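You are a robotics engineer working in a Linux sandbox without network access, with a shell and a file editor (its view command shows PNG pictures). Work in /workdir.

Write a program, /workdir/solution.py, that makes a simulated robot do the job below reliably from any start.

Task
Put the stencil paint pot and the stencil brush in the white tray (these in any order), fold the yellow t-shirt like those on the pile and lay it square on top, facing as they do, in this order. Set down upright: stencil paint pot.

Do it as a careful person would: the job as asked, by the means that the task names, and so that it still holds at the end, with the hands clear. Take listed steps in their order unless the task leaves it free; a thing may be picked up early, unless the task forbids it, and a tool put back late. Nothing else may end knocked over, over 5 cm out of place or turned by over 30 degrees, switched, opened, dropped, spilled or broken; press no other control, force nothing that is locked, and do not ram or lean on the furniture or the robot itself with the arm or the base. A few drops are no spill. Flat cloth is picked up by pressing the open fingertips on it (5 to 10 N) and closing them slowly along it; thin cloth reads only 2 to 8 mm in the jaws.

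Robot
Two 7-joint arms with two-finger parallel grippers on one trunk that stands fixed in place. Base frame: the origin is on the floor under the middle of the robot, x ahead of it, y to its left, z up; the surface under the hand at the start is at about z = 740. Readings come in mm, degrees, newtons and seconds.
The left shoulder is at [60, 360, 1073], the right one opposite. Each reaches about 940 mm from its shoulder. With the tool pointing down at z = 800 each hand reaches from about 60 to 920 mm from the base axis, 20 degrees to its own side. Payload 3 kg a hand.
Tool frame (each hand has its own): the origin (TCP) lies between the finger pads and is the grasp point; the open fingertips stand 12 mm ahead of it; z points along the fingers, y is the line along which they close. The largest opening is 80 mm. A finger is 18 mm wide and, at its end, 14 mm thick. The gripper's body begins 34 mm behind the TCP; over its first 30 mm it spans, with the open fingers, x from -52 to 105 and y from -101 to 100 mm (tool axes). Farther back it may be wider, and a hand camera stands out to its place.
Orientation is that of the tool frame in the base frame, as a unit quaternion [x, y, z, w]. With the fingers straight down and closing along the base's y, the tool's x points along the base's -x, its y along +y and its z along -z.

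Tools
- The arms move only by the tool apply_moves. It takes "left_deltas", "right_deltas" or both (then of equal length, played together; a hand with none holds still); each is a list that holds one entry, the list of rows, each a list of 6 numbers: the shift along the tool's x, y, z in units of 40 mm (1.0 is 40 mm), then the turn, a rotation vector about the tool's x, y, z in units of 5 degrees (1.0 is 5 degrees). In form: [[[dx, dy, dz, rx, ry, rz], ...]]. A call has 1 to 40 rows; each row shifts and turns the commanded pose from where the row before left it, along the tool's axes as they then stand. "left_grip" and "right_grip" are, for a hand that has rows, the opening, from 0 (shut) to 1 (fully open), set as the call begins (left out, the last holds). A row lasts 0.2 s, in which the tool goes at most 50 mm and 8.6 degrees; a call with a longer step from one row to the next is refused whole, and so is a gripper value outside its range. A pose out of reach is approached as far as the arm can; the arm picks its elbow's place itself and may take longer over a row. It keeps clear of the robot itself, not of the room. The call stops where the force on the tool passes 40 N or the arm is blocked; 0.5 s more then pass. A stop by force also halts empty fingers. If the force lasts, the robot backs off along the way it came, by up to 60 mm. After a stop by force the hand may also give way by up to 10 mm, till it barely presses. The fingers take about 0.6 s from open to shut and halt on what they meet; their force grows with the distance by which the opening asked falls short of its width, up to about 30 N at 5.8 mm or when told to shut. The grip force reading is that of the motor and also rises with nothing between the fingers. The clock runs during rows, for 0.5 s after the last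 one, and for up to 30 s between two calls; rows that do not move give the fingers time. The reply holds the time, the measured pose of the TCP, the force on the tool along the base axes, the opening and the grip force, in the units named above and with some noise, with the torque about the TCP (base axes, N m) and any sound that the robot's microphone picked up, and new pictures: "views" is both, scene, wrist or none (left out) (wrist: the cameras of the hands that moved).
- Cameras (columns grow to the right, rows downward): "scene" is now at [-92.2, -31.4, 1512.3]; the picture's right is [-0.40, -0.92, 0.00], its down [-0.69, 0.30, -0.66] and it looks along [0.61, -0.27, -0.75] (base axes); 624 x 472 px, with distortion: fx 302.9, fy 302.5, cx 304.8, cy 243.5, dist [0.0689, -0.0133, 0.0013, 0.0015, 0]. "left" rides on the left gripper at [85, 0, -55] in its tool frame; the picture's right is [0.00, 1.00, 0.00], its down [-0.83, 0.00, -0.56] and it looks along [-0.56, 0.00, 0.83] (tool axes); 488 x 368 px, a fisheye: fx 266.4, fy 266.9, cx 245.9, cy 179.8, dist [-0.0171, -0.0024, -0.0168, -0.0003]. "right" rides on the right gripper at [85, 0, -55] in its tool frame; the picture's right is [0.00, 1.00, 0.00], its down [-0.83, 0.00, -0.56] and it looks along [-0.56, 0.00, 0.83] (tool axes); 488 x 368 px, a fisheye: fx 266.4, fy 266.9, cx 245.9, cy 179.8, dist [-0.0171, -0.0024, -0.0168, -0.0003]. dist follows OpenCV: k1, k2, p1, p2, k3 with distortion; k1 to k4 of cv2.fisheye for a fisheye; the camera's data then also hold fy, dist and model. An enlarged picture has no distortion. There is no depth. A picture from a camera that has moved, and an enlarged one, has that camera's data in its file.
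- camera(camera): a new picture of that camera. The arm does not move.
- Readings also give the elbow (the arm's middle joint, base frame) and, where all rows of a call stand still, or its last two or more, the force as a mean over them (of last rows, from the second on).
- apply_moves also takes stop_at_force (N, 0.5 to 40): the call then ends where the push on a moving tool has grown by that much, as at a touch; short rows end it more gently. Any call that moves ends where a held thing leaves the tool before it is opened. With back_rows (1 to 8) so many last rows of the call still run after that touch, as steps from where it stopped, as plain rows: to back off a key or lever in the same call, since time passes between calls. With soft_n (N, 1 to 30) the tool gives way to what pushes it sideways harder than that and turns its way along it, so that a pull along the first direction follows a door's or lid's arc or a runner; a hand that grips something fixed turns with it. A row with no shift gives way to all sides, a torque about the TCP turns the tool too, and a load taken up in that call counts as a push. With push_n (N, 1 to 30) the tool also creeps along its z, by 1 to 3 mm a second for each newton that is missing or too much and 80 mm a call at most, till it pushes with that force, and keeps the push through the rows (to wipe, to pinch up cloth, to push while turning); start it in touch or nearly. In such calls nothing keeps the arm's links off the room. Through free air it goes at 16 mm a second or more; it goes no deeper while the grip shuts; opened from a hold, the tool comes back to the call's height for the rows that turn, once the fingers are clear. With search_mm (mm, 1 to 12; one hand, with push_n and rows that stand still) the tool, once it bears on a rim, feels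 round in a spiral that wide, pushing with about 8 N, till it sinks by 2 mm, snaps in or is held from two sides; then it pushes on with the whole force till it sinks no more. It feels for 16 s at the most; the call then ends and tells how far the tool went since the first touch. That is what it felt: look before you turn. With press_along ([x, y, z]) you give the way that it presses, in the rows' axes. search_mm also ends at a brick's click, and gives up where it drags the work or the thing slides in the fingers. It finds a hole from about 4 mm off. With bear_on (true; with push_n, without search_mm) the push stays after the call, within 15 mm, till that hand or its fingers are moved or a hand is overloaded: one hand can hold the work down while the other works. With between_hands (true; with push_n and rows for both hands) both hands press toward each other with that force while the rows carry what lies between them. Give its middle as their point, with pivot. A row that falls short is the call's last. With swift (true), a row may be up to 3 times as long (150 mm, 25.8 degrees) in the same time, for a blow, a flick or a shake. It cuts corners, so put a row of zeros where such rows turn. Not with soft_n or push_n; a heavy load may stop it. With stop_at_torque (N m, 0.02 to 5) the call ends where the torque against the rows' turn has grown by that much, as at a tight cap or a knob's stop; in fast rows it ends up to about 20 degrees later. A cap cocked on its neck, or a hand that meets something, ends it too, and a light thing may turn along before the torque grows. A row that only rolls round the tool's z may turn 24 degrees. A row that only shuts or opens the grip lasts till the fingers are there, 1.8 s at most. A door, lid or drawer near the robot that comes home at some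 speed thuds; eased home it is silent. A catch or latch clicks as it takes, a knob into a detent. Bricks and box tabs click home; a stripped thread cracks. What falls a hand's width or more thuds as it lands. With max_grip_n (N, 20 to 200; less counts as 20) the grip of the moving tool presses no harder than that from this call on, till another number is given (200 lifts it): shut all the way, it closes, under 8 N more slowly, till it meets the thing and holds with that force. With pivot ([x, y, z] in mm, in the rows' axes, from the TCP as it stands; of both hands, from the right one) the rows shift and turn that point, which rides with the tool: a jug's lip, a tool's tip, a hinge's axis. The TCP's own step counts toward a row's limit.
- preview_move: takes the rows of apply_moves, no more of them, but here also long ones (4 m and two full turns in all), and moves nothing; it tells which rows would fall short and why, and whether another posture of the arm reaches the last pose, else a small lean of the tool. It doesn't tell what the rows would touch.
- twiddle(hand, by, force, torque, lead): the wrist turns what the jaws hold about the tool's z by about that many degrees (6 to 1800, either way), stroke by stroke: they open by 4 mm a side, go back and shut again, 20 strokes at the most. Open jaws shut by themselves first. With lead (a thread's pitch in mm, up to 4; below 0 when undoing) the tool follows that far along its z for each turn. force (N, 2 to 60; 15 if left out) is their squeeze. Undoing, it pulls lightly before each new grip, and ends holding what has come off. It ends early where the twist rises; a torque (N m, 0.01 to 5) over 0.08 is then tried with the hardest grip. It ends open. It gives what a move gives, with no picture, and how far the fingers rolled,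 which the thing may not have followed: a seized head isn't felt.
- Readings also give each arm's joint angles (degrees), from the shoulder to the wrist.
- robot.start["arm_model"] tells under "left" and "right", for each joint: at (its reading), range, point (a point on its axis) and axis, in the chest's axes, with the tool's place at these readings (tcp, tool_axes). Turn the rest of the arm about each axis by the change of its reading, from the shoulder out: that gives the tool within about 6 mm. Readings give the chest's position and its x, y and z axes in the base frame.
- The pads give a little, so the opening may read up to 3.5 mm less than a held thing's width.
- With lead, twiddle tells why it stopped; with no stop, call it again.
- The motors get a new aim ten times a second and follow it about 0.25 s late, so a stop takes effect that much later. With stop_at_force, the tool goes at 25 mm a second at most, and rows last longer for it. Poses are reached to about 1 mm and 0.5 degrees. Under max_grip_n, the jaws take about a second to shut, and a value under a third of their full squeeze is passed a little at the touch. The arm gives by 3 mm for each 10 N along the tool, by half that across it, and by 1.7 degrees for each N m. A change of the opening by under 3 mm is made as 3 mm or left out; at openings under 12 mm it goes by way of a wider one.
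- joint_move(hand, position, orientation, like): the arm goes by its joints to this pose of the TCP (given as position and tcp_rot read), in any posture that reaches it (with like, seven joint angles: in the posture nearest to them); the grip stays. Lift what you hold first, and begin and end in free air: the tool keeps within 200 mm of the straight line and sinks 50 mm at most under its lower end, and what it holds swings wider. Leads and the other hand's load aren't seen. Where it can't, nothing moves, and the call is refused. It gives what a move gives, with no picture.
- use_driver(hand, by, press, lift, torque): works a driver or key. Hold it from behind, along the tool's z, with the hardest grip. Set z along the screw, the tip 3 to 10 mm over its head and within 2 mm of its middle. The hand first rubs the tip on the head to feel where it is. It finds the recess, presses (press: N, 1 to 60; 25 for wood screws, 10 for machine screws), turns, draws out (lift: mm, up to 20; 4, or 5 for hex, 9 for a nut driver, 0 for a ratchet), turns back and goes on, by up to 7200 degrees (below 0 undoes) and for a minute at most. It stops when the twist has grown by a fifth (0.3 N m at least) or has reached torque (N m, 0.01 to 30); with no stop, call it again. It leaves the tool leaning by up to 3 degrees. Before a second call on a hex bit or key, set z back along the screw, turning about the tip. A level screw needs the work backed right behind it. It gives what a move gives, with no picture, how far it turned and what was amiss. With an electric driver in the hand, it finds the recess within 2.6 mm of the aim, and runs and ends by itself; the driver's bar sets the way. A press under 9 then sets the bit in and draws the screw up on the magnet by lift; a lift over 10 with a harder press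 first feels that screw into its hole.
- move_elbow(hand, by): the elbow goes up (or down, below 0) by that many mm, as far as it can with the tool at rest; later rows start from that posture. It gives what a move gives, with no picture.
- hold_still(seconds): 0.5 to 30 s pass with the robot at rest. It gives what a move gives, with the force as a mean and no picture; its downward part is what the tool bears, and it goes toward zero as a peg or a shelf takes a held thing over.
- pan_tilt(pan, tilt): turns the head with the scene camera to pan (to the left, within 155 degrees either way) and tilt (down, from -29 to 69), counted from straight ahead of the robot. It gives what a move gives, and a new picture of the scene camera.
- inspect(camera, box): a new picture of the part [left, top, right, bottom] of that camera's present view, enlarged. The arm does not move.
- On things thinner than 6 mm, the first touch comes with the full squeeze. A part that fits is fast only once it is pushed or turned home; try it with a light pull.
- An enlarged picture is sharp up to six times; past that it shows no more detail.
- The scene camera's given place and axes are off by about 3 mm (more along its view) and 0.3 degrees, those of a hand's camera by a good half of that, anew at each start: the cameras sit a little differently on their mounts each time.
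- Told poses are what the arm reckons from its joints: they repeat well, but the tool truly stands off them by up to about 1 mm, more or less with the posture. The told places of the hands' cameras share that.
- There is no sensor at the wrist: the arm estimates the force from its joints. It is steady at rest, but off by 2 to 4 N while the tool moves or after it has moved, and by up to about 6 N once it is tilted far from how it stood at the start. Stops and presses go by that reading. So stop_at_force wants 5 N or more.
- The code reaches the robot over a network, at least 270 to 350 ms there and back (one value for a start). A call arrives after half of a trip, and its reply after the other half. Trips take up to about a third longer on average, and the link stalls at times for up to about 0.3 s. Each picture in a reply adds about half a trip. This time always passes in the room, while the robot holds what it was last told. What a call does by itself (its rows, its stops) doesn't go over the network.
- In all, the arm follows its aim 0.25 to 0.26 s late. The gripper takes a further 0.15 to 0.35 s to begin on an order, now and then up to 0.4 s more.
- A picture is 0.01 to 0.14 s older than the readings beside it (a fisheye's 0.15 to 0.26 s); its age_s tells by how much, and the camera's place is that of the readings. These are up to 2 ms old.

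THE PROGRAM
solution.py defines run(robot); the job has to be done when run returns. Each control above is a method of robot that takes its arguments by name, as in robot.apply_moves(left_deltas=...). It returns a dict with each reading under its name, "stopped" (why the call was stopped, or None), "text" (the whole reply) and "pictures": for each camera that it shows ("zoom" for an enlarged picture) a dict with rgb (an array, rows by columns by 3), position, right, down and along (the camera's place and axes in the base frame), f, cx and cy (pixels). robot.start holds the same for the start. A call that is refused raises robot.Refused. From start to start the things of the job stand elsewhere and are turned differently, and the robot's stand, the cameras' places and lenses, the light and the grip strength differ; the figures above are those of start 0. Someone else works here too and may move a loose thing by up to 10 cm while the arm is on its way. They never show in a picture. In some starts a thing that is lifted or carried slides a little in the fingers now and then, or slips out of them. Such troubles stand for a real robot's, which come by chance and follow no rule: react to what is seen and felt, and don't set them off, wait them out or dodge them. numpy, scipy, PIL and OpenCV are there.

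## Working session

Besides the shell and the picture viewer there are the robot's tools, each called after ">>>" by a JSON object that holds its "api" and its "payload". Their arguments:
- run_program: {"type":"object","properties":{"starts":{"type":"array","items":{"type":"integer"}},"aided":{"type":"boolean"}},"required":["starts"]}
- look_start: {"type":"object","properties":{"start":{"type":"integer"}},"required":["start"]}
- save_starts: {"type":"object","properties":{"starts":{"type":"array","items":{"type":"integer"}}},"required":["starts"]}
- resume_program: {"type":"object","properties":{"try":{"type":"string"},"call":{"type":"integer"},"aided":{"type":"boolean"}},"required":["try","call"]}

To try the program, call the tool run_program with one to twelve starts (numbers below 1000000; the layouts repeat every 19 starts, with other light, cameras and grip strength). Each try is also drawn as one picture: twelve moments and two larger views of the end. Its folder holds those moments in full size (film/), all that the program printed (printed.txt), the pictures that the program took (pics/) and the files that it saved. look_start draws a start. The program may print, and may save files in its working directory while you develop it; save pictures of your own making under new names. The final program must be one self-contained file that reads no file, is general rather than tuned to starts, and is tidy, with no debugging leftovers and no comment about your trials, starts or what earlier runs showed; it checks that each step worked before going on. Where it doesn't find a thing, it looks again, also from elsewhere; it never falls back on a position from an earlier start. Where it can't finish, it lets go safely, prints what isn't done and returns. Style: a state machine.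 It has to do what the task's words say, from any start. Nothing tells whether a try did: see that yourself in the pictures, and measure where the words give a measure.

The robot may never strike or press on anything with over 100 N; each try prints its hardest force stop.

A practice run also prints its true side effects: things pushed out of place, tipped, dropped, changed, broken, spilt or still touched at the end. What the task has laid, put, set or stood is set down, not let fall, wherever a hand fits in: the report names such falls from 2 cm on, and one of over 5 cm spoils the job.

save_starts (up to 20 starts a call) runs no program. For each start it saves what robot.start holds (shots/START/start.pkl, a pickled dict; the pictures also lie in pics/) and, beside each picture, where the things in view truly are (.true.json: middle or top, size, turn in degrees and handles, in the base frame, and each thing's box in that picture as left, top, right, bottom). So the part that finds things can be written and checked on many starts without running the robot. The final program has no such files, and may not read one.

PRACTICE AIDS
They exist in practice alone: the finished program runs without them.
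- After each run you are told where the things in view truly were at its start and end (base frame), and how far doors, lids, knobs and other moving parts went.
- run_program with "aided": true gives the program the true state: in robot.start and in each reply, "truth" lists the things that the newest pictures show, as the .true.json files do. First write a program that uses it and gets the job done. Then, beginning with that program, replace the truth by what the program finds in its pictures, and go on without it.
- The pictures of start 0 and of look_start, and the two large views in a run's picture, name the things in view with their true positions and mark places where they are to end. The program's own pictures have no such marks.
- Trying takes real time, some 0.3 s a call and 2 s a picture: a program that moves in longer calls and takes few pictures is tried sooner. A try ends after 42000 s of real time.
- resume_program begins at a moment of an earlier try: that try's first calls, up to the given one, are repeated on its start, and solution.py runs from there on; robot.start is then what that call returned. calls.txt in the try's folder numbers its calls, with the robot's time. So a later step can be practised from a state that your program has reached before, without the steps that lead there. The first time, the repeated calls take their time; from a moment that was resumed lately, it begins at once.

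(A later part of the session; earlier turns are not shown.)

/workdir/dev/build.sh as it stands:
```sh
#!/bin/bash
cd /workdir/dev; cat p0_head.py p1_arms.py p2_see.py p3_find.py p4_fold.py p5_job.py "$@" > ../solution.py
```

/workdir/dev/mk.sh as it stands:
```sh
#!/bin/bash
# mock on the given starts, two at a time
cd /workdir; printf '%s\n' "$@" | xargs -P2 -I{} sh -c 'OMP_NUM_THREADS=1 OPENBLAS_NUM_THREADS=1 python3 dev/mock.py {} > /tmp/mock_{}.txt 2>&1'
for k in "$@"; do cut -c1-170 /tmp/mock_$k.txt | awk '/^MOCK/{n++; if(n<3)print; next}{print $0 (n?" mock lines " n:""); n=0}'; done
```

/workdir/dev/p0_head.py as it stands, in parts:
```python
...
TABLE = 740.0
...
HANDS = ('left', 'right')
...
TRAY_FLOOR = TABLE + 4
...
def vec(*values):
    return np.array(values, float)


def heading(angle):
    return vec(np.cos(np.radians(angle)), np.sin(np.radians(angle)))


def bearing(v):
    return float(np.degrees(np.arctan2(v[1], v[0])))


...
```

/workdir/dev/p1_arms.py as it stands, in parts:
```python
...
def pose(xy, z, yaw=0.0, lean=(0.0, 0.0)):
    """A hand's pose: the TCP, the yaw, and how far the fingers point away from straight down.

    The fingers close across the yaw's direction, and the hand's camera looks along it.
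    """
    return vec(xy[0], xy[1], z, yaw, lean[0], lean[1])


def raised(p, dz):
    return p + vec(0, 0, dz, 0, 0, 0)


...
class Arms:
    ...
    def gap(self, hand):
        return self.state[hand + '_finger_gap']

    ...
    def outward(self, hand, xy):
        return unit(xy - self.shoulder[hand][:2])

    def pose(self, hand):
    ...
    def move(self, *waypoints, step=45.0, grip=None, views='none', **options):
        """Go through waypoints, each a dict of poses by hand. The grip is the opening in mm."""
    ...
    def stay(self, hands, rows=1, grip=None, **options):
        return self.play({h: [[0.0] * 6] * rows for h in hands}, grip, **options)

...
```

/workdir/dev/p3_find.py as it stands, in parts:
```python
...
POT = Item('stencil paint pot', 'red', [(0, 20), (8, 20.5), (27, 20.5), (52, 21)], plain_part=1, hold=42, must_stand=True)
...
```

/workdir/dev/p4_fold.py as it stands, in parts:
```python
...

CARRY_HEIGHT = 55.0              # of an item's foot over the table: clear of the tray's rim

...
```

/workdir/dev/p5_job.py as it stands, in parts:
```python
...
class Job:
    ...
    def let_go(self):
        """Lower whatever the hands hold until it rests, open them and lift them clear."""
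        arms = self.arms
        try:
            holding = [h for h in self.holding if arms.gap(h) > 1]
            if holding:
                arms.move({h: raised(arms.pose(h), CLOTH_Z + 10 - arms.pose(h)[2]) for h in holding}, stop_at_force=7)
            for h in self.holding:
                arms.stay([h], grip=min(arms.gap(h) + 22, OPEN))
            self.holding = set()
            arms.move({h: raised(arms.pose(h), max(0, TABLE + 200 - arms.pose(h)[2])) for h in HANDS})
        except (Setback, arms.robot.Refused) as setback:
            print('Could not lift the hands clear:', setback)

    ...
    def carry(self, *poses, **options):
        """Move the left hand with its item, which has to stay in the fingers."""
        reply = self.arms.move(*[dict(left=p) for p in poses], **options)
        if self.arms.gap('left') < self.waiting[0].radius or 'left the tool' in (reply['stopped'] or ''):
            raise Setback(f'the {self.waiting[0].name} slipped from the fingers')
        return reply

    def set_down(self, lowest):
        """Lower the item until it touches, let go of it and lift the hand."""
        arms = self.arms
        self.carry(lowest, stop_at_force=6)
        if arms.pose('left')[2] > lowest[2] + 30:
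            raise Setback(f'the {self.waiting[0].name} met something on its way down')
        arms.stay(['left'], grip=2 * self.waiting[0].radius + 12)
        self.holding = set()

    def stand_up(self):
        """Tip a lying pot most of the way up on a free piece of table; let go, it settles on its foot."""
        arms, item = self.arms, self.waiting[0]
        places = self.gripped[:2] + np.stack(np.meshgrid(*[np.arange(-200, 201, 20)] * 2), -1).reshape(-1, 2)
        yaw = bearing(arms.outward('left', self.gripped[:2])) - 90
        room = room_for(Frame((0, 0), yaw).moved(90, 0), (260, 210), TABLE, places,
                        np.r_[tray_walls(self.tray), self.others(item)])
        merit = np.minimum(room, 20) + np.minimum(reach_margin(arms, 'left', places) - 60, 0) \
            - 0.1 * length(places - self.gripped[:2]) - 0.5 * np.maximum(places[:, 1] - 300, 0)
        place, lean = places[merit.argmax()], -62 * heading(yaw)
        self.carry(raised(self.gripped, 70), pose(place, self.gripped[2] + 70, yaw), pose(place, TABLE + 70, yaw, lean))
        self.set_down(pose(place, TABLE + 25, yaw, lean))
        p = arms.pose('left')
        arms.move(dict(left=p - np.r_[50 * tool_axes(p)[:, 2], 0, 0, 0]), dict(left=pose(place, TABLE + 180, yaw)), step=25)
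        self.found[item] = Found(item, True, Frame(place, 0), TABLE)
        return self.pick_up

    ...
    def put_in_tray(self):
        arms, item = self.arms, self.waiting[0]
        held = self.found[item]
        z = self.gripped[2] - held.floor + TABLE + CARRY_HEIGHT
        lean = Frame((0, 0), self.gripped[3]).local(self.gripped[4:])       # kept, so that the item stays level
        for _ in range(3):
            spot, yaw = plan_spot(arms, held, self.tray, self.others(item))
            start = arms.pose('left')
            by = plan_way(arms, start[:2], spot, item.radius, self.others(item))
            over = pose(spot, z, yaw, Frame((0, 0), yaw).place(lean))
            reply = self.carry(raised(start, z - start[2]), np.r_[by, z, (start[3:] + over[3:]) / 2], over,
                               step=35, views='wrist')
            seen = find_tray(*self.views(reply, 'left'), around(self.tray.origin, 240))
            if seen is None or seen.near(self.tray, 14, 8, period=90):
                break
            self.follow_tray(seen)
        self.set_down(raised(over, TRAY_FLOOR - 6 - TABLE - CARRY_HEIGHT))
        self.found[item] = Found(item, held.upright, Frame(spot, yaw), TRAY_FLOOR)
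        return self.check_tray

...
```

```bash
cd /workdir && for k in 105 100 104; do echo == $k; cut -c1-190 runs/016_start$k/log.txt; done
```

```text
== 105
STATE look_around
   1 apply t 2.3 w6 | l 540 210 1100 0 0 0 F0.6 gap 45.1 q [ 8 -9  9  2 64] el [ 343 1398] | r 570 -480 1100 -0 0 0 F2.3 gap 45.1 q [-6 -5 -7 -1 65] el [-375 1395]  scene right left
   fit [ 438.8 -314.1] 11.5 [] agree 1.00
   item stencil brush (True, '[564.9 131.5] 3.6') truth ([563.0, 131.0, 782.0], 0) ERR 1.9
   item stencil paint pot (True, '[503.1 141.5] 7.5') truth ([502.0, 141.0, 766.0], 0) ERR 1.2
STATE pick_up
   2 apply t 6.9 w13 | l 565 132 900 -69 -0 0 F0.6 gap 61.0 q [11 16 13 -5 39] el [ 310 1356]  left
   item stencil brush (True, '[563.9 130.7] 13.0') truth ([563.0, 131.0, 782.0], 0) ERR 0.9
   3 apply t 8.8 w16 | l 564 131 860 -69 -0 -0 F0.1 gap 61.0 q [12 20 12 -7 34] el [ 304 1341]  left
   item stencil brush (True, '[564.  131.1] 11.9') truth ([563.0, 131.0, 782.0], 0) ERR 1.0
   4 apply t 10.2 w18 | l 564 131 858 -69 -0 -0 F0.4 gap 61.0 q [12 21 12 -8 34] el [ 304 1341] 
   5 apply t 13.0 w22 | l 564 131 809 -69 0 -0 F1.7 gap 61.0 q [ 13  27  10 -10  27] el [ 296 1318] 
   6 apply t 14.6 w24 | l 564 131 809 -69 0 -0 F1.5 gap 23.1 q [ 13  27  10 -10  27] el [ 296 1318] 
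STATE put_in_tray
   7 apply t 17.5 w31 | l 752 188 864 -64 0 0 F1.3 gap 23.1 q [ 8 43  8 -7 51] el [ 313 1249]  left
   8 apply t 20.8 w37 | l 752 187 813 -63 1 0 F1.7 gap 23.1 q [ 8 48  8 -8 46] el [ 309 1225] STOP stopped in row 2 (left hand): the force on the tool passed its limit a
   9 apply t 22.2 w40 | l 752 187 813 -63 1 0 F1.4 gap 39.1 q [ 8 48  8 -8 46] el [ 309 1225] 
STATE check_tray
   10 apply t 23.4 w42 | l 752 188 889 -63 1 0 F-0.6 gap 39.1 q [ 7 40  8 -7 53] el [ 314 1261] 
   11 apply t 25.5 w45 | l 720 160 941 -63 -0 0 F0.7 gap 80.1 q [ 9 33 10 -6 56] el [ 310 1295]  left
   item stencil brush (True, '[751.2 187.8] 2.1') truth ([751.0, 188.0, 786.0], 0) ERR 0.3
tray [725.6 142.4] -77.7 [725.0, 143.0, 760.0]
STATE pick_up
   12 apply t 28.4 w50 | l 503 142 900 -71 0 -0 F1.5 gap 76.0 q [10  7 16 -3 34] el [ 317 1376]  left
   item stencil paint pot (True, '[502.2 141.3] 3.8') truth ([502.0, 141.0, 766.0], 0) ERR 0.4
   13 apply t 30.5 w54 | l 502 141 827 -71 0 -0 F1.0 gap 76.0 q [ 12  18  13 -10  24] el [ 306 1349]  left
   item stencil paint pot (True, '[502.9 139.7] 3.9') truth ([502.0, 141.0, 766.0], 0) ERR 1.5
   14 apply t 31.7 w56 | l 503 140 827 -71 0 -0 F1.3 gap 76.0 q [ 12  18  13 -10  24] el [ 306 1349] 
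   15 apply t 34.3 w60 | l 502 140 782 -71 0 0 F1.4 gap 76.0 q [ 15  25  10 -14  19] el [ 294 1325] 
   16 apply t 36.4 w64 | l 502 140 782 -71 0 0 F1.4 gap 42.0 q [ 15  25  10 -14  19] el [ 294 1326] 
STATE put_in_tray
   17 apply t 41.8 w74 | l 728 115 837 72 -0 -0 F-0.5 gap 42.0 q [ 30  46 -13  13  50] el [ 233 1234]  left
   18 apply t 45.2 w81 | l 728 115 786 72 -0 0 F2.4 gap 42.0 q [ 30  52 -12  13  46] el [ 226 1207] STOP stopped in row 2 (left hand): the force on the tool changed by as much
   19 apply t 46.4 w83 | l 728 115 786 72 -0 0 F2.5 gap 54.1 q [ 30  52 -12  13  46] el [ 226 1207] 
STATE check_tray
   20 apply t 47.8 w85 | l 727 114 890 72 -0 0 F0.2 gap 54.1 q [ 31  41 -14  11  54] el [ 238 1258] 
   21 apply t 52.5 w93 | l 718 161 941 -63 -0 -0 F1.6 gap 80.1 q [ 9 32  9 -6 56] el [ 310 1298]  left
   item stencil paint pot (True, '[727.4 110.8] 6.7') truth ([728.0, 113.0, 770.0], 0) ERR 2.3
tray [725.7 141.7] -77.6 [725.0, 143.0, 760.0]
== 100
STATE look_around
   1 pan_t t 1.3 w3  scene
   2 apply t 4.1 w9 | l 540 210 1100 -0 0 0 F-1.0 gap 44.9 q [ 8 -9  9  2 64] el [ 343 1398] | r 570 -480 1100 0 0 0 F0.7 gap 44.9 q [  0  -6 -13  -1  65] el [-378 1395]  scene right left
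   fit [ 558.3 -253.5] 8.4 [] agree 0.87
   item stencil brush (True, '[584.8 364.6] 4.4') truth ([583.0, 368.0, 782.0], 0) ERR 3.9
   item stencil paint pot (True, '[563.6  12.6] 3.3') truth ([559.0, 21.0, 766.0], 0) ERR 9.5
STATE pick_up
   3 apply t 8.0 w16 | l 584 364 900 -44 0 0 F0.2 gap 61.0 q [ 0 11  0  0 36] el [ 361 1367]  left
   item stencil brush (True, '[584.2 360.9] 8.6') truth ([583.0, 368.0, 782.0], 0) ERR 7.2
   4 apply t 10.0 w20 | l 585 361 859 -45 -0 -0 F-0.6 gap 61.0 q [ 0 16  0  1 31] el [ 361 1353]  left
   item stencil brush (True, '[584.5 361.3] 3.1') truth ([583.0, 368.0, 782.0], 0) ERR 6.9
   5 apply t 11.3 w21 | l 585 361 859 -45 -0 0 F-0.5 gap 61.0 q [ 0 16  0  0 32] el [ 360 1353] 
   6 apply t 14.1 w25 | l 584 361 808 -45 0 0 F1.3 gap 61.0 q [ 0 24  0  0 24] el [ 360 1330] 
   7 apply t 15.7 w28 | l 584 361 808 -45 0 0 F1.1 gap 22.7 q [ 0 24  0  0 24] el [ 360 1330] 
STATE put_in_tray
   8 apply t 17.5 w32 | l 638 310 863 -50 0 0 F-0.4 gap 0.0 q [ 3 23  2 -2 36] el [ 347 1332] STOP stopped in row 5 (left hand): the held thing left the tool; the comman left
RAISED Setback('the stencil brush slipped from the fingers')
   9 apply t 19.2 w34 | l 638 310 863 -50 0 0 F-0.3 gap 22.0 q [ 3 23  2 -2 36] el [ 347 1332] 
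   10 apply t 20.6 w36 | l 638 310 940 -50 0 0 F0.2 gap 22.0 q [ 2 15  3 -1 45] el [ 350 1358] | r 569 -480 1100 0 0 0 F-0.2 gap 44.9 q [  0  -6 -13  -1  65] el [-378 1395] 
STATE look_for_item
   11 apply t 23.2 w42 | l 540 209 1100 0 -0 0 F0.6 gap 44.9 q [10 -9  7  1 65] el [ 344 1398] | r 570 -481 1100 0 0 0 F0.3 gap 44.9 q [  0  -5 -13  -1  65] el [-378 1395]  scene right left
   item stencil brush (False, '[553.7 397.3] 129.8') truth ([552.0, 401.0, 753.0], 91) ERR 4.1
STATE pick_up
   12 apply t 27.0 w48 | l 553 398 900 -50 -0 0 F-0.3 gap 61.0 q [ 1  7 -5  1 35] el [ 366 1376]  left
   item stencil brush (False, '[552.3 395.6] 129.2') truth ([552.0, 401.0, 753.0], 91) ERR 5.4
   13 apply t 29.4 w52 | l 553 396 802 -51 0 0 F0.2 gap 61.0 q [ 0 21 -3  3 21] el [ 366 1338]  left
   item stencil brush (False, '[552.2 396.1] 129.8') truth ([552.0, 401.0, 753.0], 91) ERR 4.9
   14 apply t 30.7 w54 | l 552 396 802 -51 0 0 F0.1 gap 61.0 q [ 0 21 -3  3 21] el [ 366 1338] 
   15 apply t 33.2 w58 | l 552 396 759 -51 0 -1 F-0.2 gap 61.0 q [-2 28 -2  4 16] el [ 370 1313] 
   16 apply t 34.8 w61 | l 552 396 759 -51 -0 -0 F-0.3 gap 23.9 q [-2 28 -2  4 16] el [ 370 1313] 
STATE put_in_tray
   17 apply t 38.5 w69 | l 728 174 814 -17 1 -0 F0.6 gap 23.9 q [22 44 -7  8 43] el [ 267 1241]  left
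   18 apply t 42.0 w76 | l 729 174 763 -17 -0 -0 F1.1 gap 23.9 q [21 51 -6  8 40] el [ 263 1210] STOP stopped in row 2 (left hand): the force on the tool changed by as much
   19 apply t 43.2 w79 | l 730 174 763 -17 -0 -0 F0.9 gap 39.1 q [21 51 -6  8 40] el [ 263 1210] 
STATE check_tray
   20 apply t 44.6 w81 | l 729 174 890 -17 -0 -0 F-0.1 gap 39.1 q [22 37 -7  6 51] el [ 276 1275] 
   21 apply t 47.0 w86 | l 722 172 940 -62 0 -0 F-0.6 gap 79.9 q [15 32  1  0 55] el [ 297 1298]  left
   item stencil brush (False, '[724.9 170.6] 162.5') truth ([727.0, 176.0, 757.0], 91) ERR 5.8
tray [722.8 152.2] -72.8 [725.0, 159.0, 760.0]
STATE pick_up
   22 apply t 50.2 w91 | l 563 13 901 -80 0 0 F0.9 gap 76.0 q [26 23  9 -5 43] el [ 260 1331]  left
   item stencil paint pot (True, '[556.6  15.3] -0.6') truth ([559.0, 21.0, 766.0], 0) ERR 6.2
   23 apply t 52.2 w95 | l 556 15 826 -80 -0 -0 F0.0 gap 76.0 q [29 31  6 -5 35] el [ 241 1303]  left
   item stencil paint pot (True, '[556.8  13.9] 3.3') truth ([559.0, 21.0, 766.0], 0) ERR 7.5
   24 apply t 53.5 w97 | l 557 14 826 -80 -0 -0 F0.1 gap 76.0 q [29 31  6 -5 35] el [ 241 1303] 
   25 apply t 56.1 w102 | l 557 13 782 -80 -0 0 F0.2 gap 76.0 q [30 36  5 -6 31] el [ 228 1279] 
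   26 apply t 58.4 w106 | l 557 13 782 -80 -0 0 F-0.1 gap 41.2 q [30 36  5 -6 31] el [ 228 1279] 
STATE put_in_tray
   27 apply t 61.3 w115 | l 733 119 837 -62 0 -0 F-0.9 gap 41.2 q [18 46  2 -2 48] el [ 268 1236]  left
   28 apply t 64.7 w123 | l 734 118 786 -62 -0 0 F1.3 gap 41.2 q [18 51  2 -2 46] el [ 263 1206] STOP stopped in row 2 (left hand): the force on the tool changed by as much
   29 apply t 66.2 w127 | l 734 118 786 -62 -0 0 F1.2 gap 54.2 q [18 51  2 -2 46] el [ 263 1206] 
STATE check_tray
   30 apply t 67.6 w129 | l 734 118 890 -62 -0 0 F-0.6 gap 54.2 q [18 41  2 -2 54] el [ 274 1257] 
   31 apply t 69.2 w133 | l 714 169 941 -63 -0 0 F1.0 gap 79.9 q [14 31  2 -2 55] el [ 299 1302]  left
   item stencil paint pot (True, '[729.9 116.1] 2.4') truth ([731.0, 125.0, 770.0], 0) ERR 8.9
tray [723.2 152.3] -73.2 [725.0, 159.0, 760.0]
== 104
STATE look_around
   1 pan_t t 1.3 w3  scene
   2 apply t 4.6 w10 | l 539 210 1100 -0 0 0 F-1.0 gap 44.9 q [ 8 -9  9  2 64] el [ 343 1398] | r 570 -480 1100 -0 -0 0 F0.0 gap 44.9 q [  2  -5 -15  -2  65] el [-379 1395]  scene right left
   fit [ 417.3 -183.3] 0.9 [] agree 1.00
   item stencil brush (False, '[401.7 312.1] 304.1') truth ([418.0, 282.0, 782.0], 0) ERR 34.2
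   item stencil paint pot (True, '[482. 236.] 4.4') truth ([482.0, 235.0, 766.0], 0) ERR 1.0
STATE pick_up
   3 apply t 8.9 w17 | l 402 312 900 -56 -0 0 F0.1 gap 61.1 q [ 10 -15  -3  -2  30] el [ 364 1400]  left
   item stencil brush (True, '[419.3 281.4] 1.1') truth ([418.0, 282.0, 782.0], 0) ERR 1.5
   4 apply t 11.0 w20 | l 419 282 900 -57 0 -0 F-0.7 gap 61.1 q [ 13 -12  -1   0  30] el [ 357 1399]  left
   item stencil brush (True, '[418.8 282.6] 10.3') truth ([418.0, 282.0, 782.0], 0) ERR 1.0
   5 apply t 13.0 w24 | l 419 283 859 -57 0 -0 F0.1 gap 61.1 q [13 -4 -1  0 21] el [ 347 1394]  left
   item stencil brush (True, '[419.3 281.2] 4.8') truth ([418.0, 282.0, 782.0], 0) ERR 1.5
   6 apply t 14.6 w26 | l 418 281 859 -57 -0 0 F-0.2 gap 61.1 q [13 -4 -1 -1 22] el [ 347 1393] 
   7 apply t 17.5 w30 | l 420 281 808 -57 -0 0 F0.4 gap 61.1 q [13  8  0  0 12] el [ 333 1375] 
   8 apply t 19.4 w33 | l 420 281 808 -57 -0 0 F0.4 gap 23.4 q [13  8  0  0 12] el [ 333 1375] 
STATE put_in_tray
   9 apply t 23.7 w42 | l 735 264 863 -57 0 0 F-1.2 gap 23.1 q [10 38 -2  1 47] el [ 319 1273]  left
   10 apply t 27.3 w49 | l 735 264 811 -57 0 0 F0.3 gap 23.1 q [11 43 -3  3 42] el [ 313 1248] STOP stopped in row 2 (left hand): the force on the tool changed by as much
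   11 apply t 28.8 w52 | l 735 264 811 -57 0 0 F0.1 gap 39.3 q [11 43 -3  3 42] el [ 313 1248] 
STATE check_tray
   12 apply t 30.0 w54 | l 735 264 890 -57 0 0 F-0.5 gap 39.3 q [11 35 -3  2 49] el [ 318 1285] 
   13 apply t 31.7 w57 | l 702 236 940 -57 -0 0 F-1.0 gap 79.9 q [13 26 -2  1 52] el [ 315 1320]  left
   item stencil brush (True, '[734.3 264.8] 7.8') truth ([734.0, 265.0, 786.0], 0) ERR 0.3
tray [711.1 219.3] -81.6 [712.0, 219.0, 760.0]
STATE pick_up
   14 apply t 34.6 w61 | l 482 236 900 -61 -0 -0 F-0.6 gap 75.9 q [15  0  1  0 32] el [ 338 1390]  left
   item stencil paint pot (True, '[482.  233.8] 8.0') truth ([482.0, 235.0, 766.0], 0) ERR 1.2
   15 apply t 36.8 w65 | l 482 234 827 -62 0 -0 F-1.4 gap 75.9 q [15 11  1  0 20] el [ 321 1367]  left
   item stencil paint pot (True, '[482.6 232.8] 3.8') truth ([482.0, 235.0, 766.0], 0) ERR 2.3
   16 apply t 38.1 w67 | l 483 232 827 -62 0 -0 F-1.4 gap 75.9 q [16 12  1  0 20] el [ 320 1366] 
   17 apply t 40.8 w70 | l 482 234 782 -62 -0 0 F-0.3 gap 75.9 q [15 20  1 -1 14] el [ 310 1343] 
   18 apply t 43.0 w74 | l 482 234 782 -62 -0 0 F-0.2 gap 41.9 q [15 20  1 -1 14] el [ 310 1343] 
STATE put_in_tray
   19 apply t 44.7 w77 | l 505 229 837 -47 -1 0 F0.2 gap 11.2 q [17 12 -1  0 24] el [ 317 1364] STOP stopped in row 4 (left hand): the held thing left the tool; the comman left
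RAISED Setback('the stencil paint pot slipped from the fingers')
   20 apply t 47.5 w81 | l 505 228 804 -47 -1 0 F3.7 gap 0.0 q [17 18  0  0 20] el [ 309 1348] STOP stopped in row 2 (left hand): the force on the tool changed by as much
   21 apply t 49.3 w85 | l 505 228 804 -47 -0 0 F0.3 gap 22.1 q [17 18  0  0 20] el [ 309 1348] 
   22 apply t 51.0 w87 | l 505 229 940 -47 -0 0 F-1.5 gap 22.1 q [16 -2  0  0 40] el [ 340 1392] | r 571 -480 1100 -0 -0 0 F-0.3 gap 44.9 q [  2  -5 -15  -2  65] el [-379 1395] 
STATE look_for_item
   23 apply t 53.6 w93 | l 540 209 1100 0 -0 0 F-1.6 gap 44.9 q [14 -9  3  0 65] el [ 347 1398] | r 570 -481 1100 -0 -0 0 F0.0 gap 44.9 q [  2  -5 -15  -2  65] el [-379 1395]  scene right le
   item stencil paint pot (True, '[478.8 231.4] 7.0') truth ([479.0, 231.0, 766.0], 0) ERR 0.4
STATE pick_up
   24 apply t 57.8 w100 | l 479 232 899 -62 0 0 F-0.3 gap 75.9 q [17 -1  0  0 32] el [ 337 1390]  left
   item stencil paint pot (True, '[479.4 230.2] 3.2') truth ([479.0, 231.0, 766.0], 0) ERR 0.9
   25 apply t 60.0 w104 | l 479 230 827 -62 0 0 F-1.4 gap 75.9 q [17 11  0  0 20] el [ 318 1367]  left
   item stencil paint pot (True, '[480.2 229.1] 6.9') truth ([479.0, 231.0, 766.0], 0) ERR 2.2
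   26 apply t 61.4 w106 | l 480 229 827 -62 -0 -0 F-1.3 gap 75.9 q [17 11  1  0 20] el [ 318 1367] 
   27 apply t 64.0 w110 | l 480 229 782 -62 -0 -0 F0.3 gap 75.9 q [17 19  1  0 14] el [ 307 1344] 
   28 apply t 66.0 w114 | l 480 229 782 -62 -0 -0 F0.0 gap 41.9 q [16 19  1  0 14] el [ 307 1344] 
STATE put_in_tray
   29 apply t 71.4 w127 | l 716 186 838 78 1 0 F-1.3 gap 41.9 q [ 35  42 -23  21  45] el [ 233 1257]  left
   30 apply t 75.0 w135 | l 716 187 786 77 0 -0 F0.9 gap 41.9 q [ 33  48 -20  23  41] el [ 229 1229] STOP stopped in row 2 (left hand): the force on the tool changed by as much
   31 apply t 76.5 w138 | l 716 187 786 77 -0 -0 F0.9 gap 54.1 q [ 33  48 -20  23  42] el [ 229 1228] 
STATE check_tray
   32 apply t 77.9 w141 | l 715 188 890 78 -0 -0 F-0.5 gap 54.1 q [ 35  37 -24  18  51] el [ 243 1280] 
   33 apply t 82.6 w149 | l 700 235 939 -57 0 -0 F-1.2 gap 79.9 q [12 26 -2  1 51] el [ 316 1321]  left
   item stencil paint pot (True, '[716.5 181.6] 4.9') truth ([716.0, 184.0, 770.0], 0) ERR 2.5
tray [711.5 219.3] -81.6 [712.0, 219.0, 760.0]
```

```bash
cd /workdir && grep -h "STOP stopped in row . (left hand): the force" runs/016_*/log.txt | awk '{print $10, $14, $16}' | sort | uniq -c | head -30; python3 - <<'EOF'
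import re
p='/workdir/dev/p5_job.py'; s=open(p).read()
s=s.replace('''            holding = [h for h in self.holding if arms.gap(h) > 1]
''','''            arms.stay(HANDS, 3)     # fingers that have lost their hold take a moment to shut
            holding = [h for h in self.holding if arms.gap(h) > 1]
''')
s=s.replace('''    def set_down(self, lowest):
        """Lower the item until it touches, let go of it and lift the hand."""
        arms = self.arms
        self.carry(lowest, stop_at_force=6)
        if arms.pose('left')[2] > lowest[2] + 30:
''','''    def set_down(self, resting):
        """Lower the item until it touches, slowly near the pose where it should, and let go of it."""
        arms = self.arms
        if not self.carry(raised(resting, 8), stop_at_force=6)['stopped']:
            self.carry(raised(resting, -12), step=1.5, stop_at_force=6)
        if arms.pose('left')[2] > resting[2] + 22:
''')
s=s.replace("self.set_down(raised(over, TRAY_FLOOR - 6 - TABLE - CARRY_HEIGHT))","self.set_down(raised(over, TRAY_FLOOR - TABLE - CARRY_HEIGHT))")
s=s.replace("self.set_down(pose(place, TABLE + 25, yaw, lean))","self.set_down(pose(place, TABLE + 34, yaw, lean))")
open(p,'w').write(s)
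p='/workdir/dev/p3_find.py'; s=open(p).read()
s=s.replace("CARRY_HEIGHT = 55.0 ","CARRY_HEIGHT = 53.0 ")
open(p,'w').write(s)
EOF
cat > dev/h_tip.py <<'EOF'
def HOOK(s, name, nxt):
    if name == 'pick_up' and s.waiting[0] is POT and not hasattr(s, 'tipped'):
        s.tipped = 1; a = s.arms; g = s.gripped
        xy = vec(540, 130) + 50*heading(START*77)
        yaw = bearing(a.outward('left', xy)) - 90 + (START % 3 - 1)*30
        lean = -70*heading(yaw)
        s.carry(raised(g, 70), pose(xy, g[2]+70, yaw), pose(xy, TABLE+62, yaw, lean))
        a.stay(['left'], grip=70); s.holding = set(); p = a.pose('left')
        a.move(dict(left=raised(p, 80)), dict(left=pose(xy, TABLE+200, yaw)))
        return s.look_for_item
    return None if nxt == s.prepare_fold else nxt
EOF
dev/build.sh w_log.py h_tip.py && dev/mk.sh 12 13 14 15
```

```text
      1 763 F1.1 23.9
      1 786 F-0.5 41.8
      1 786 F-0.6 41.8
      1 786 F0.0 41.7
      1 786 F0.6 42.0
      1 786 F0.9 41.9
      1 786 F1.3 41.2
      1 786 F1.4 41.5
      1 786 F1.5 41.8
      1 786 F1.7 41.9
      1 786 F2.4 42.0
      1 787 F-0.3 41.6
      1 787 F1.3 41.3
      1 804 F3.7 0.0
      1 811 F-1.3 23.0
      1 811 F0.3 23.0
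      1 811 F0.3 23.1
      1 812 F-0.2 23.0
      1 812 F-0.5 23.3
      1 812 F-1.9 23.0
      1 812 F0.6 22.6
      1 812 F1.2 23.2
      1 812 F1.7 23.1
      1 813 F1.0 22.8
      1 813 F1.7 23.1
Not done: fold the t-shirt; lay the t-shirt square on the pile
start 12 calls 35 t 73 elbow y (351, 2, 1399) z (1203, 6, 'left')
Not done: fold the t-shirt; lay the t-shirt square on the pile
start 13 calls 34 t 68 elbow y (350, 23, 1398) z (1222, 31, 'left')
Not done: fold the t-shirt; lay the t-shirt square on the pile
start 14 calls 35 t 70 elbow y (361, 12, 1314) z (1156, 20, 'left')
Not done: fold the t-shirt; lay the t-shirt square on the pile
start 15 calls 34 t 71 elbow y (349, 23, 1398) z (1096, 31, 'left')
```

>>> {"api": "run_program", "payload": {"starts": [107,108,109,110,111,112,113], "aided": true}}

```text
start 107: the program ran to its end; ended at 114 s after 43 calls; force stops 0; side effects: none; picture: runs/017_start107/film.png
truly, at the start (base frame, mm): stencil paint pot middle [455.0, 146.0, 766.0], turned 61.0 degrees; white tray inside top [719.0, 194.0, 744.0], turned -69.0 degrees; stencil brush middle [702.0, 20.0, 782.0], turned -135.0 degrees; yellow t-shirt middle [748.0, -288.0, 742.0], its own corners (two of the hem, then the upper outer ends) [[504.0, -142.0, 742.0], [532.0, -474.0, 742.0], [884.0, -530.0, 743.0], [841.0, -27.0, 743.0]], the middle of its top edge [950.0, -271.0, 742.0], 100% lying open; white tray middle [719.0, 194.0, 760.0], turned -69.0 degrees
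truly, at the end (base frame, mm): stencil paint pot middle [723.0, 167.0, 770.0], turned -13.0 degrees; white tray inside top [719.0, 194.0, 744.0], turned -69.0 degrees; stencil brush middle [738.0, 244.0, 786.0], turned -121.0 degrees; yellow t-shirt middle [748.0, -288.0, 742.0], its own corners (two of the hem, then the upper outer ends) [[504.0, -142.0, 742.0], [532.0, -474.0, 742.0], [884.0, -530.0, 743.0], [841.0, -27.0, 743.0]], the middle of its top edge [950.0, -271.0, 742.0], 100% lying open; white tray middle [719.0, 194.0, 760.0], turned -69.0 degrees; folded yellow t-shirt middle [708.0, -666.0, 771.0], turned -77.0 degrees; folded yellow t-shirt middle [718.0, -654.0, 750.0], turned -79.0 degrees
Not done: fold the t-shirt; lay the t-shirt square on the pile

start 108: the program ran to its end; ended at 138 s after 53 calls; force stops 0; side effects: none; picture: runs/017_start108/film.png
truly, at the start (base frame, mm): stencil paint pot middle [520.0, 82.0, 766.0], turned -129.0 degrees; white tray inside top [683.0, 113.0, 744.0], turned -79.0 degrees; stencil brush middle [620.0, 295.0, 782.0], turned -145.0 degrees; yellow t-shirt middle [681.0, -292.0, 742.0], its own corners (two of the hem, then the upper outer ends) [[444.0, -133.0, 742.0], [455.0, -466.0, 742.0], [804.0, -540.0, 743.0], [787.0, -36.0, 743.0]], the middle of its top edge [884.0, -285.0, 742.0], 100% lying open; white tray middle [683.0, 113.0, 760.0], turned -79.0 degrees
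truly, at the end (base frame, mm): stencil paint pot middle [679.0, 85.0, 770.0], turned 132.0 degrees; white tray inside top [683.0, 113.0, 744.0], turned -79.0 degrees; stencil brush middle [703.0, 156.0, 786.0], turned -160.0 degrees; yellow t-shirt middle [681.0, -292.0, 742.0], its own corners (two of the hem, then the upper outer ends) [[444.0, -133.0, 742.0], [455.0, -466.0, 742.0], [804.0, -540.0, 743.0], [787.0, -36.0, 743.0]], the middle of its top edge [884.0, -285.0, 742.0], 100% lying open; white tray middle [683.0, 113.0, 760.0], turned -79.0 degrees; folded yellow t-shirt middle [607.0, -716.0, 771.0], turned -113.0 degrees; folded yellow t-shirt middle [616.0, -711.0, 750.0], turned -116.0 degrees
Setback: the stencil paint pot slipped from the fingers
Setback: the stencil paint pot slipped from the fingers
Not done: fold the t-shirt; lay the t-shirt square on the pile

start 109: the program ran to its end; ended at 118 s after 45 calls; force stops 0; side effects: none; picture: runs/017_start109/film.png
truly, at the start (base frame, mm): stencil paint pot middle [637.0, -23.0, 766.0], turned 65.0 degrees; white tray inside top [681.0, 295.0, 744.0], turned -145.0 degrees; stencil brush middle [486.0, -1.0, 782.0], turned 99.0 degrees; yellow t-shirt middle [672.0, -275.0, 742.0], its own corners (two of the hem, then the upper outer ends) [[417.0, -148.0, 742.0], [470.0, -476.0, 742.0], [826.0, -505.0, 743.0], [745.0, -7.0, 743.0]], the middle of its top edge [872.0, -242.0, 742.0], 100% lying open; white tray middle [681.0, 295.0, 760.0], turned -145.0 degrees
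truly, at the end (base frame, mm): stencil paint pot middle [655.0, 276.0, 770.0], turned -47.0 degrees; white tray inside top [681.0, 295.0, 744.0], turned -145.0 degrees; stencil brush middle [696.0, 343.0, 786.0], turned 134.0 degrees; yellow t-shirt middle [672.0, -275.0, 742.0], its own corners (two of the hem, then the upper outer ends) [[417.0, -148.0, 742.0], [470.0, -476.0, 742.0], [826.0, -505.0, 743.0], [745.0, -7.0, 743.0]], the middle of its top edge [872.0, -242.0, 742.0], 100% lying open; white tray middle [681.0, 295.0, 760.0], turned -145.0 degrees; folded yellow t-shirt middle [534.0, -635.0, 771.0], turned -62.0 degrees; folded yellow t-shirt middle [541.0, -631.0, 750.0], turned -65.0 degrees
Not done: fold the t-shirt; lay the t-shirt square on the pile

start 110: the program ran to its end; ended at 129 s after 47 calls; force stops 0; side effects: none; picture: runs/017_start110/film.png
truly, at the start (base frame, mm): stencil paint pot middle [534.0, 64.0, 766.0], turned -176.0 degrees; white tray inside top [826.0, 153.0, 744.0], turned -79.0 degrees; stencil brush middle [494.0, 182.0, 782.0], turned -126.0 degrees; yellow t-shirt middle [729.0, -266.0, 742.0], its own corners (two of the hem, then the upper outer ends) [[520.0, -72.0, 742.0], [479.0, -402.0, 742.0], [812.0, -530.0, 743.0], [874.0, -29.0, 743.0]], the middle of its top edge [931.0, -290.0, 742.0], 100% lying open; white tray middle [826.0, 153.0, 760.0], turned -79.0 degrees
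truly, at the end (base frame, mm): stencil paint pot middle [818.0, 117.0, 770.0], turned 108.0 degrees; white tray inside top [826.0, 153.0, 744.0], turned -79.0 degrees; stencil brush middle [825.0, 191.0, 786.0], turned -119.0 degrees; yellow t-shirt middle [729.0, -266.0, 742.0], its own corners (two of the hem, then the upper outer ends) [[520.0, -72.0, 742.0], [479.0, -402.0, 742.0], [812.0, -530.0, 743.0], [874.0, -29.0, 743.0]], the middle of its top edge [931.0, -290.0, 742.0], 100% lying open; white tray middle [826.0, 153.0, 760.0], turned -79.0 degrees; folded yellow t-shirt middle [689.0, -690.0, 771.0], turned -73.0 degrees; folded yellow t-shirt middle [698.0, -679.0, 750.0], turned -76.0 degrees
Setback: the stencil paint pot is no longer where it was seen
Not done: fold the t-shirt; lay the t-shirt square on the pile

start 111: the program ran to its end; ended at 117 s after 46 calls; force stops 1, the hardest at 40 N; side effects: none; picture: runs/017_start111/film.png
truly, at the start (base frame, mm): stencil paint pot middle [534.0, -41.0, 766.0], turned -77.0 degrees; white tray inside top [646.0, 127.0, 744.0], turned -155.0 degrees; stencil brush middle [706.0, -57.0, 782.0], turned -21.0 degrees; yellow t-shirt middle [753.0, -383.0, 742.0], its own corners (two of the hem, then the upper outer ends) [[507.0, -239.0, 742.0], [538.0, -567.0, 741.0], [891.0, -624.0, 743.0], [844.0, -122.0, 743.0]], the middle of its top edge [955.0, -365.0, 742.0], 100% lying open; white tray middle [646.0, 127.0, 760.0], turned -155.0 degrees
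truly, at the end (base frame, mm): stencil paint pot middle [610.0, 109.0, 770.0], turned -147.0 degrees; white tray inside top [646.0, 127.0, 744.0], turned -155.0 degrees; stencil brush middle [671.0, 168.0, 786.0], turned -10.0 degrees; yellow t-shirt middle [753.0, -383.0, 742.0], its own corners (two of the hem, then the upper outer ends) [[507.0, -239.0, 742.0], [538.0, -567.0, 741.0], [891.0, -624.0, 743.0], [844.0, -122.0, 743.0]], the middle of its top edge [955.0, -365.0, 742.0], 100% lying open; white tray middle [646.0, 127.0, 760.0], turned -155.0 degrees; folded yellow t-shirt middle [618.0, -662.0, 772.0], turned -105.0 degrees; folded yellow t-shirt middle [627.0, -661.0, 751.0], turned -107.0 degrees
Setback: the arm was stopped in row 1 (left hand): the force on the tool passed its limit at 40 N (the readings are from after the stop); the commanded pose is now the measured one
Not done: fold the t-shirt; lay the t-shirt square on the pile

start 112: the program ran to its end; ended at 114 s after 43 calls; force stops 0; side effects: none; picture: runs/017_start112/film.png
truly, at the start (base frame, mm): stencil paint pot middle [592.0, 118.0, 766.0], turned -104.0 degrees; white tray inside top [744.0, 296.0, 744.0], turned 160.0 degrees; stencil brush middle [514.0, 212.0, 782.0], turned -119.0 degrees; yellow t-shirt middle [681.0, -260.0, 742.0], its own corners (two of the hem, then the upper outer ends) [[433.0, -120.0, 742.0], [469.0, -451.0, 742.0], [823.0, -498.0, 743.0], [767.0, 3.0, 743.0]], the middle of its top edge [883.0, -238.0, 742.0], 100% lying open; white tray middle [744.0, 296.0, 760.0], turned 160.0 degrees
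truly, at the end (base frame, mm): stencil paint pot middle [780.0, 289.0, 770.0], turned -85.0 degrees; white tray inside top [744.0, 296.0, 744.0], turned 160.0 degrees; stencil brush middle [716.0, 339.0, 786.0], turned -107.0 degrees; yellow t-shirt middle [681.0, -260.0, 742.0], its own corners (two of the hem, then the upper outer ends) [[433.0, -120.0, 742.0], [469.0, -451.0, 742.0], [823.0, -498.0, 743.0], [767.0, 3.0, 743.0]], the middle of its top edge [883.0, -238.0, 742.0], 100% lying open; white tray middle [744.0, 296.0, 760.0], turned 160.0 degrees; folded yellow t-shirt middle [684.0, -656.0, 771.0], turned -72.0 degrees; folded yellow t-shirt middle [693.0, -646.0, 750.0], turned -75.0 degrees
Not done: fold the t-shirt; lay the t-shirt square on the pile

start 113: the program ran to its end; ended at 332 s after 88 calls; force stops 0; side effects: tee paint was dropped, not set down; stencil paint pot was let fall 5 cm into its place; picture: runs/017_start113/film.png
truly, at the start (base frame, mm): stencil paint pot middle [571.0, 301.0, 766.0], turned -41.0 degrees; white tray inside top [774.0, 205.0, 744.0], turned -103.0 degrees; stencil brush middle [494.0, 78.0, 782.0], turned 169.0 degrees; yellow t-shirt middle [689.0, -230.0, 742.0], its own corners (two of the hem, then the upper outer ends) [[460.0, -61.0, 742.0], [456.0, -394.0, 742.0], [801.0, -483.0, 743.0], [807.0, 21.0, 743.0]], the middle of its top edge [892.0, -232.0, 742.0], 100% lying open; white tray middle [774.0, 205.0, 760.0], turned -103.0 degrees
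truly, at the end (base frame, mm): stencil paint pot middle [756.0, 174.0, 765.0], turned -97.0 degrees; white tray inside top [774.0, 205.0, 744.0], turned -103.0 degrees; stencil brush middle [760.0, 250.0, 786.0], turned -171.0 degrees; yellow t-shirt middle [689.0, -230.0, 742.0], its own corners (two of the hem, then the upper outer ends) [[460.0, -61.0, 742.0], [456.0, -394.0, 742.0], [801.0, -483.0, 743.0], [807.0, 21.0, 743.0]], the middle of its top edge [892.0, -232.0, 742.0], 100% lying open; folded yellow t-shirt middle [583.0, -522.0, 771.0], turned -91.0 degrees; folded yellow t-shirt middle [593.0, -520.0, 750.0], turned -93.0 degrees; white tray middle [774.0, 205.0, 760.0], turned -103.0 degrees
Setback: the stencil paint pot slipped from the fingers
Setback: the stencil paint pot does not stay in place
Setback: the stencil paint pot does not stay in place
Setback: the stencil paint pot does not stay in place
Setback: the fingers met something on their way down to the stencil paint pot
Stopping: too many attempts to pick up
Not done: put the stencil paint pot in the tray; fold the t-shirt; lay the t-shirt square on the pile
```

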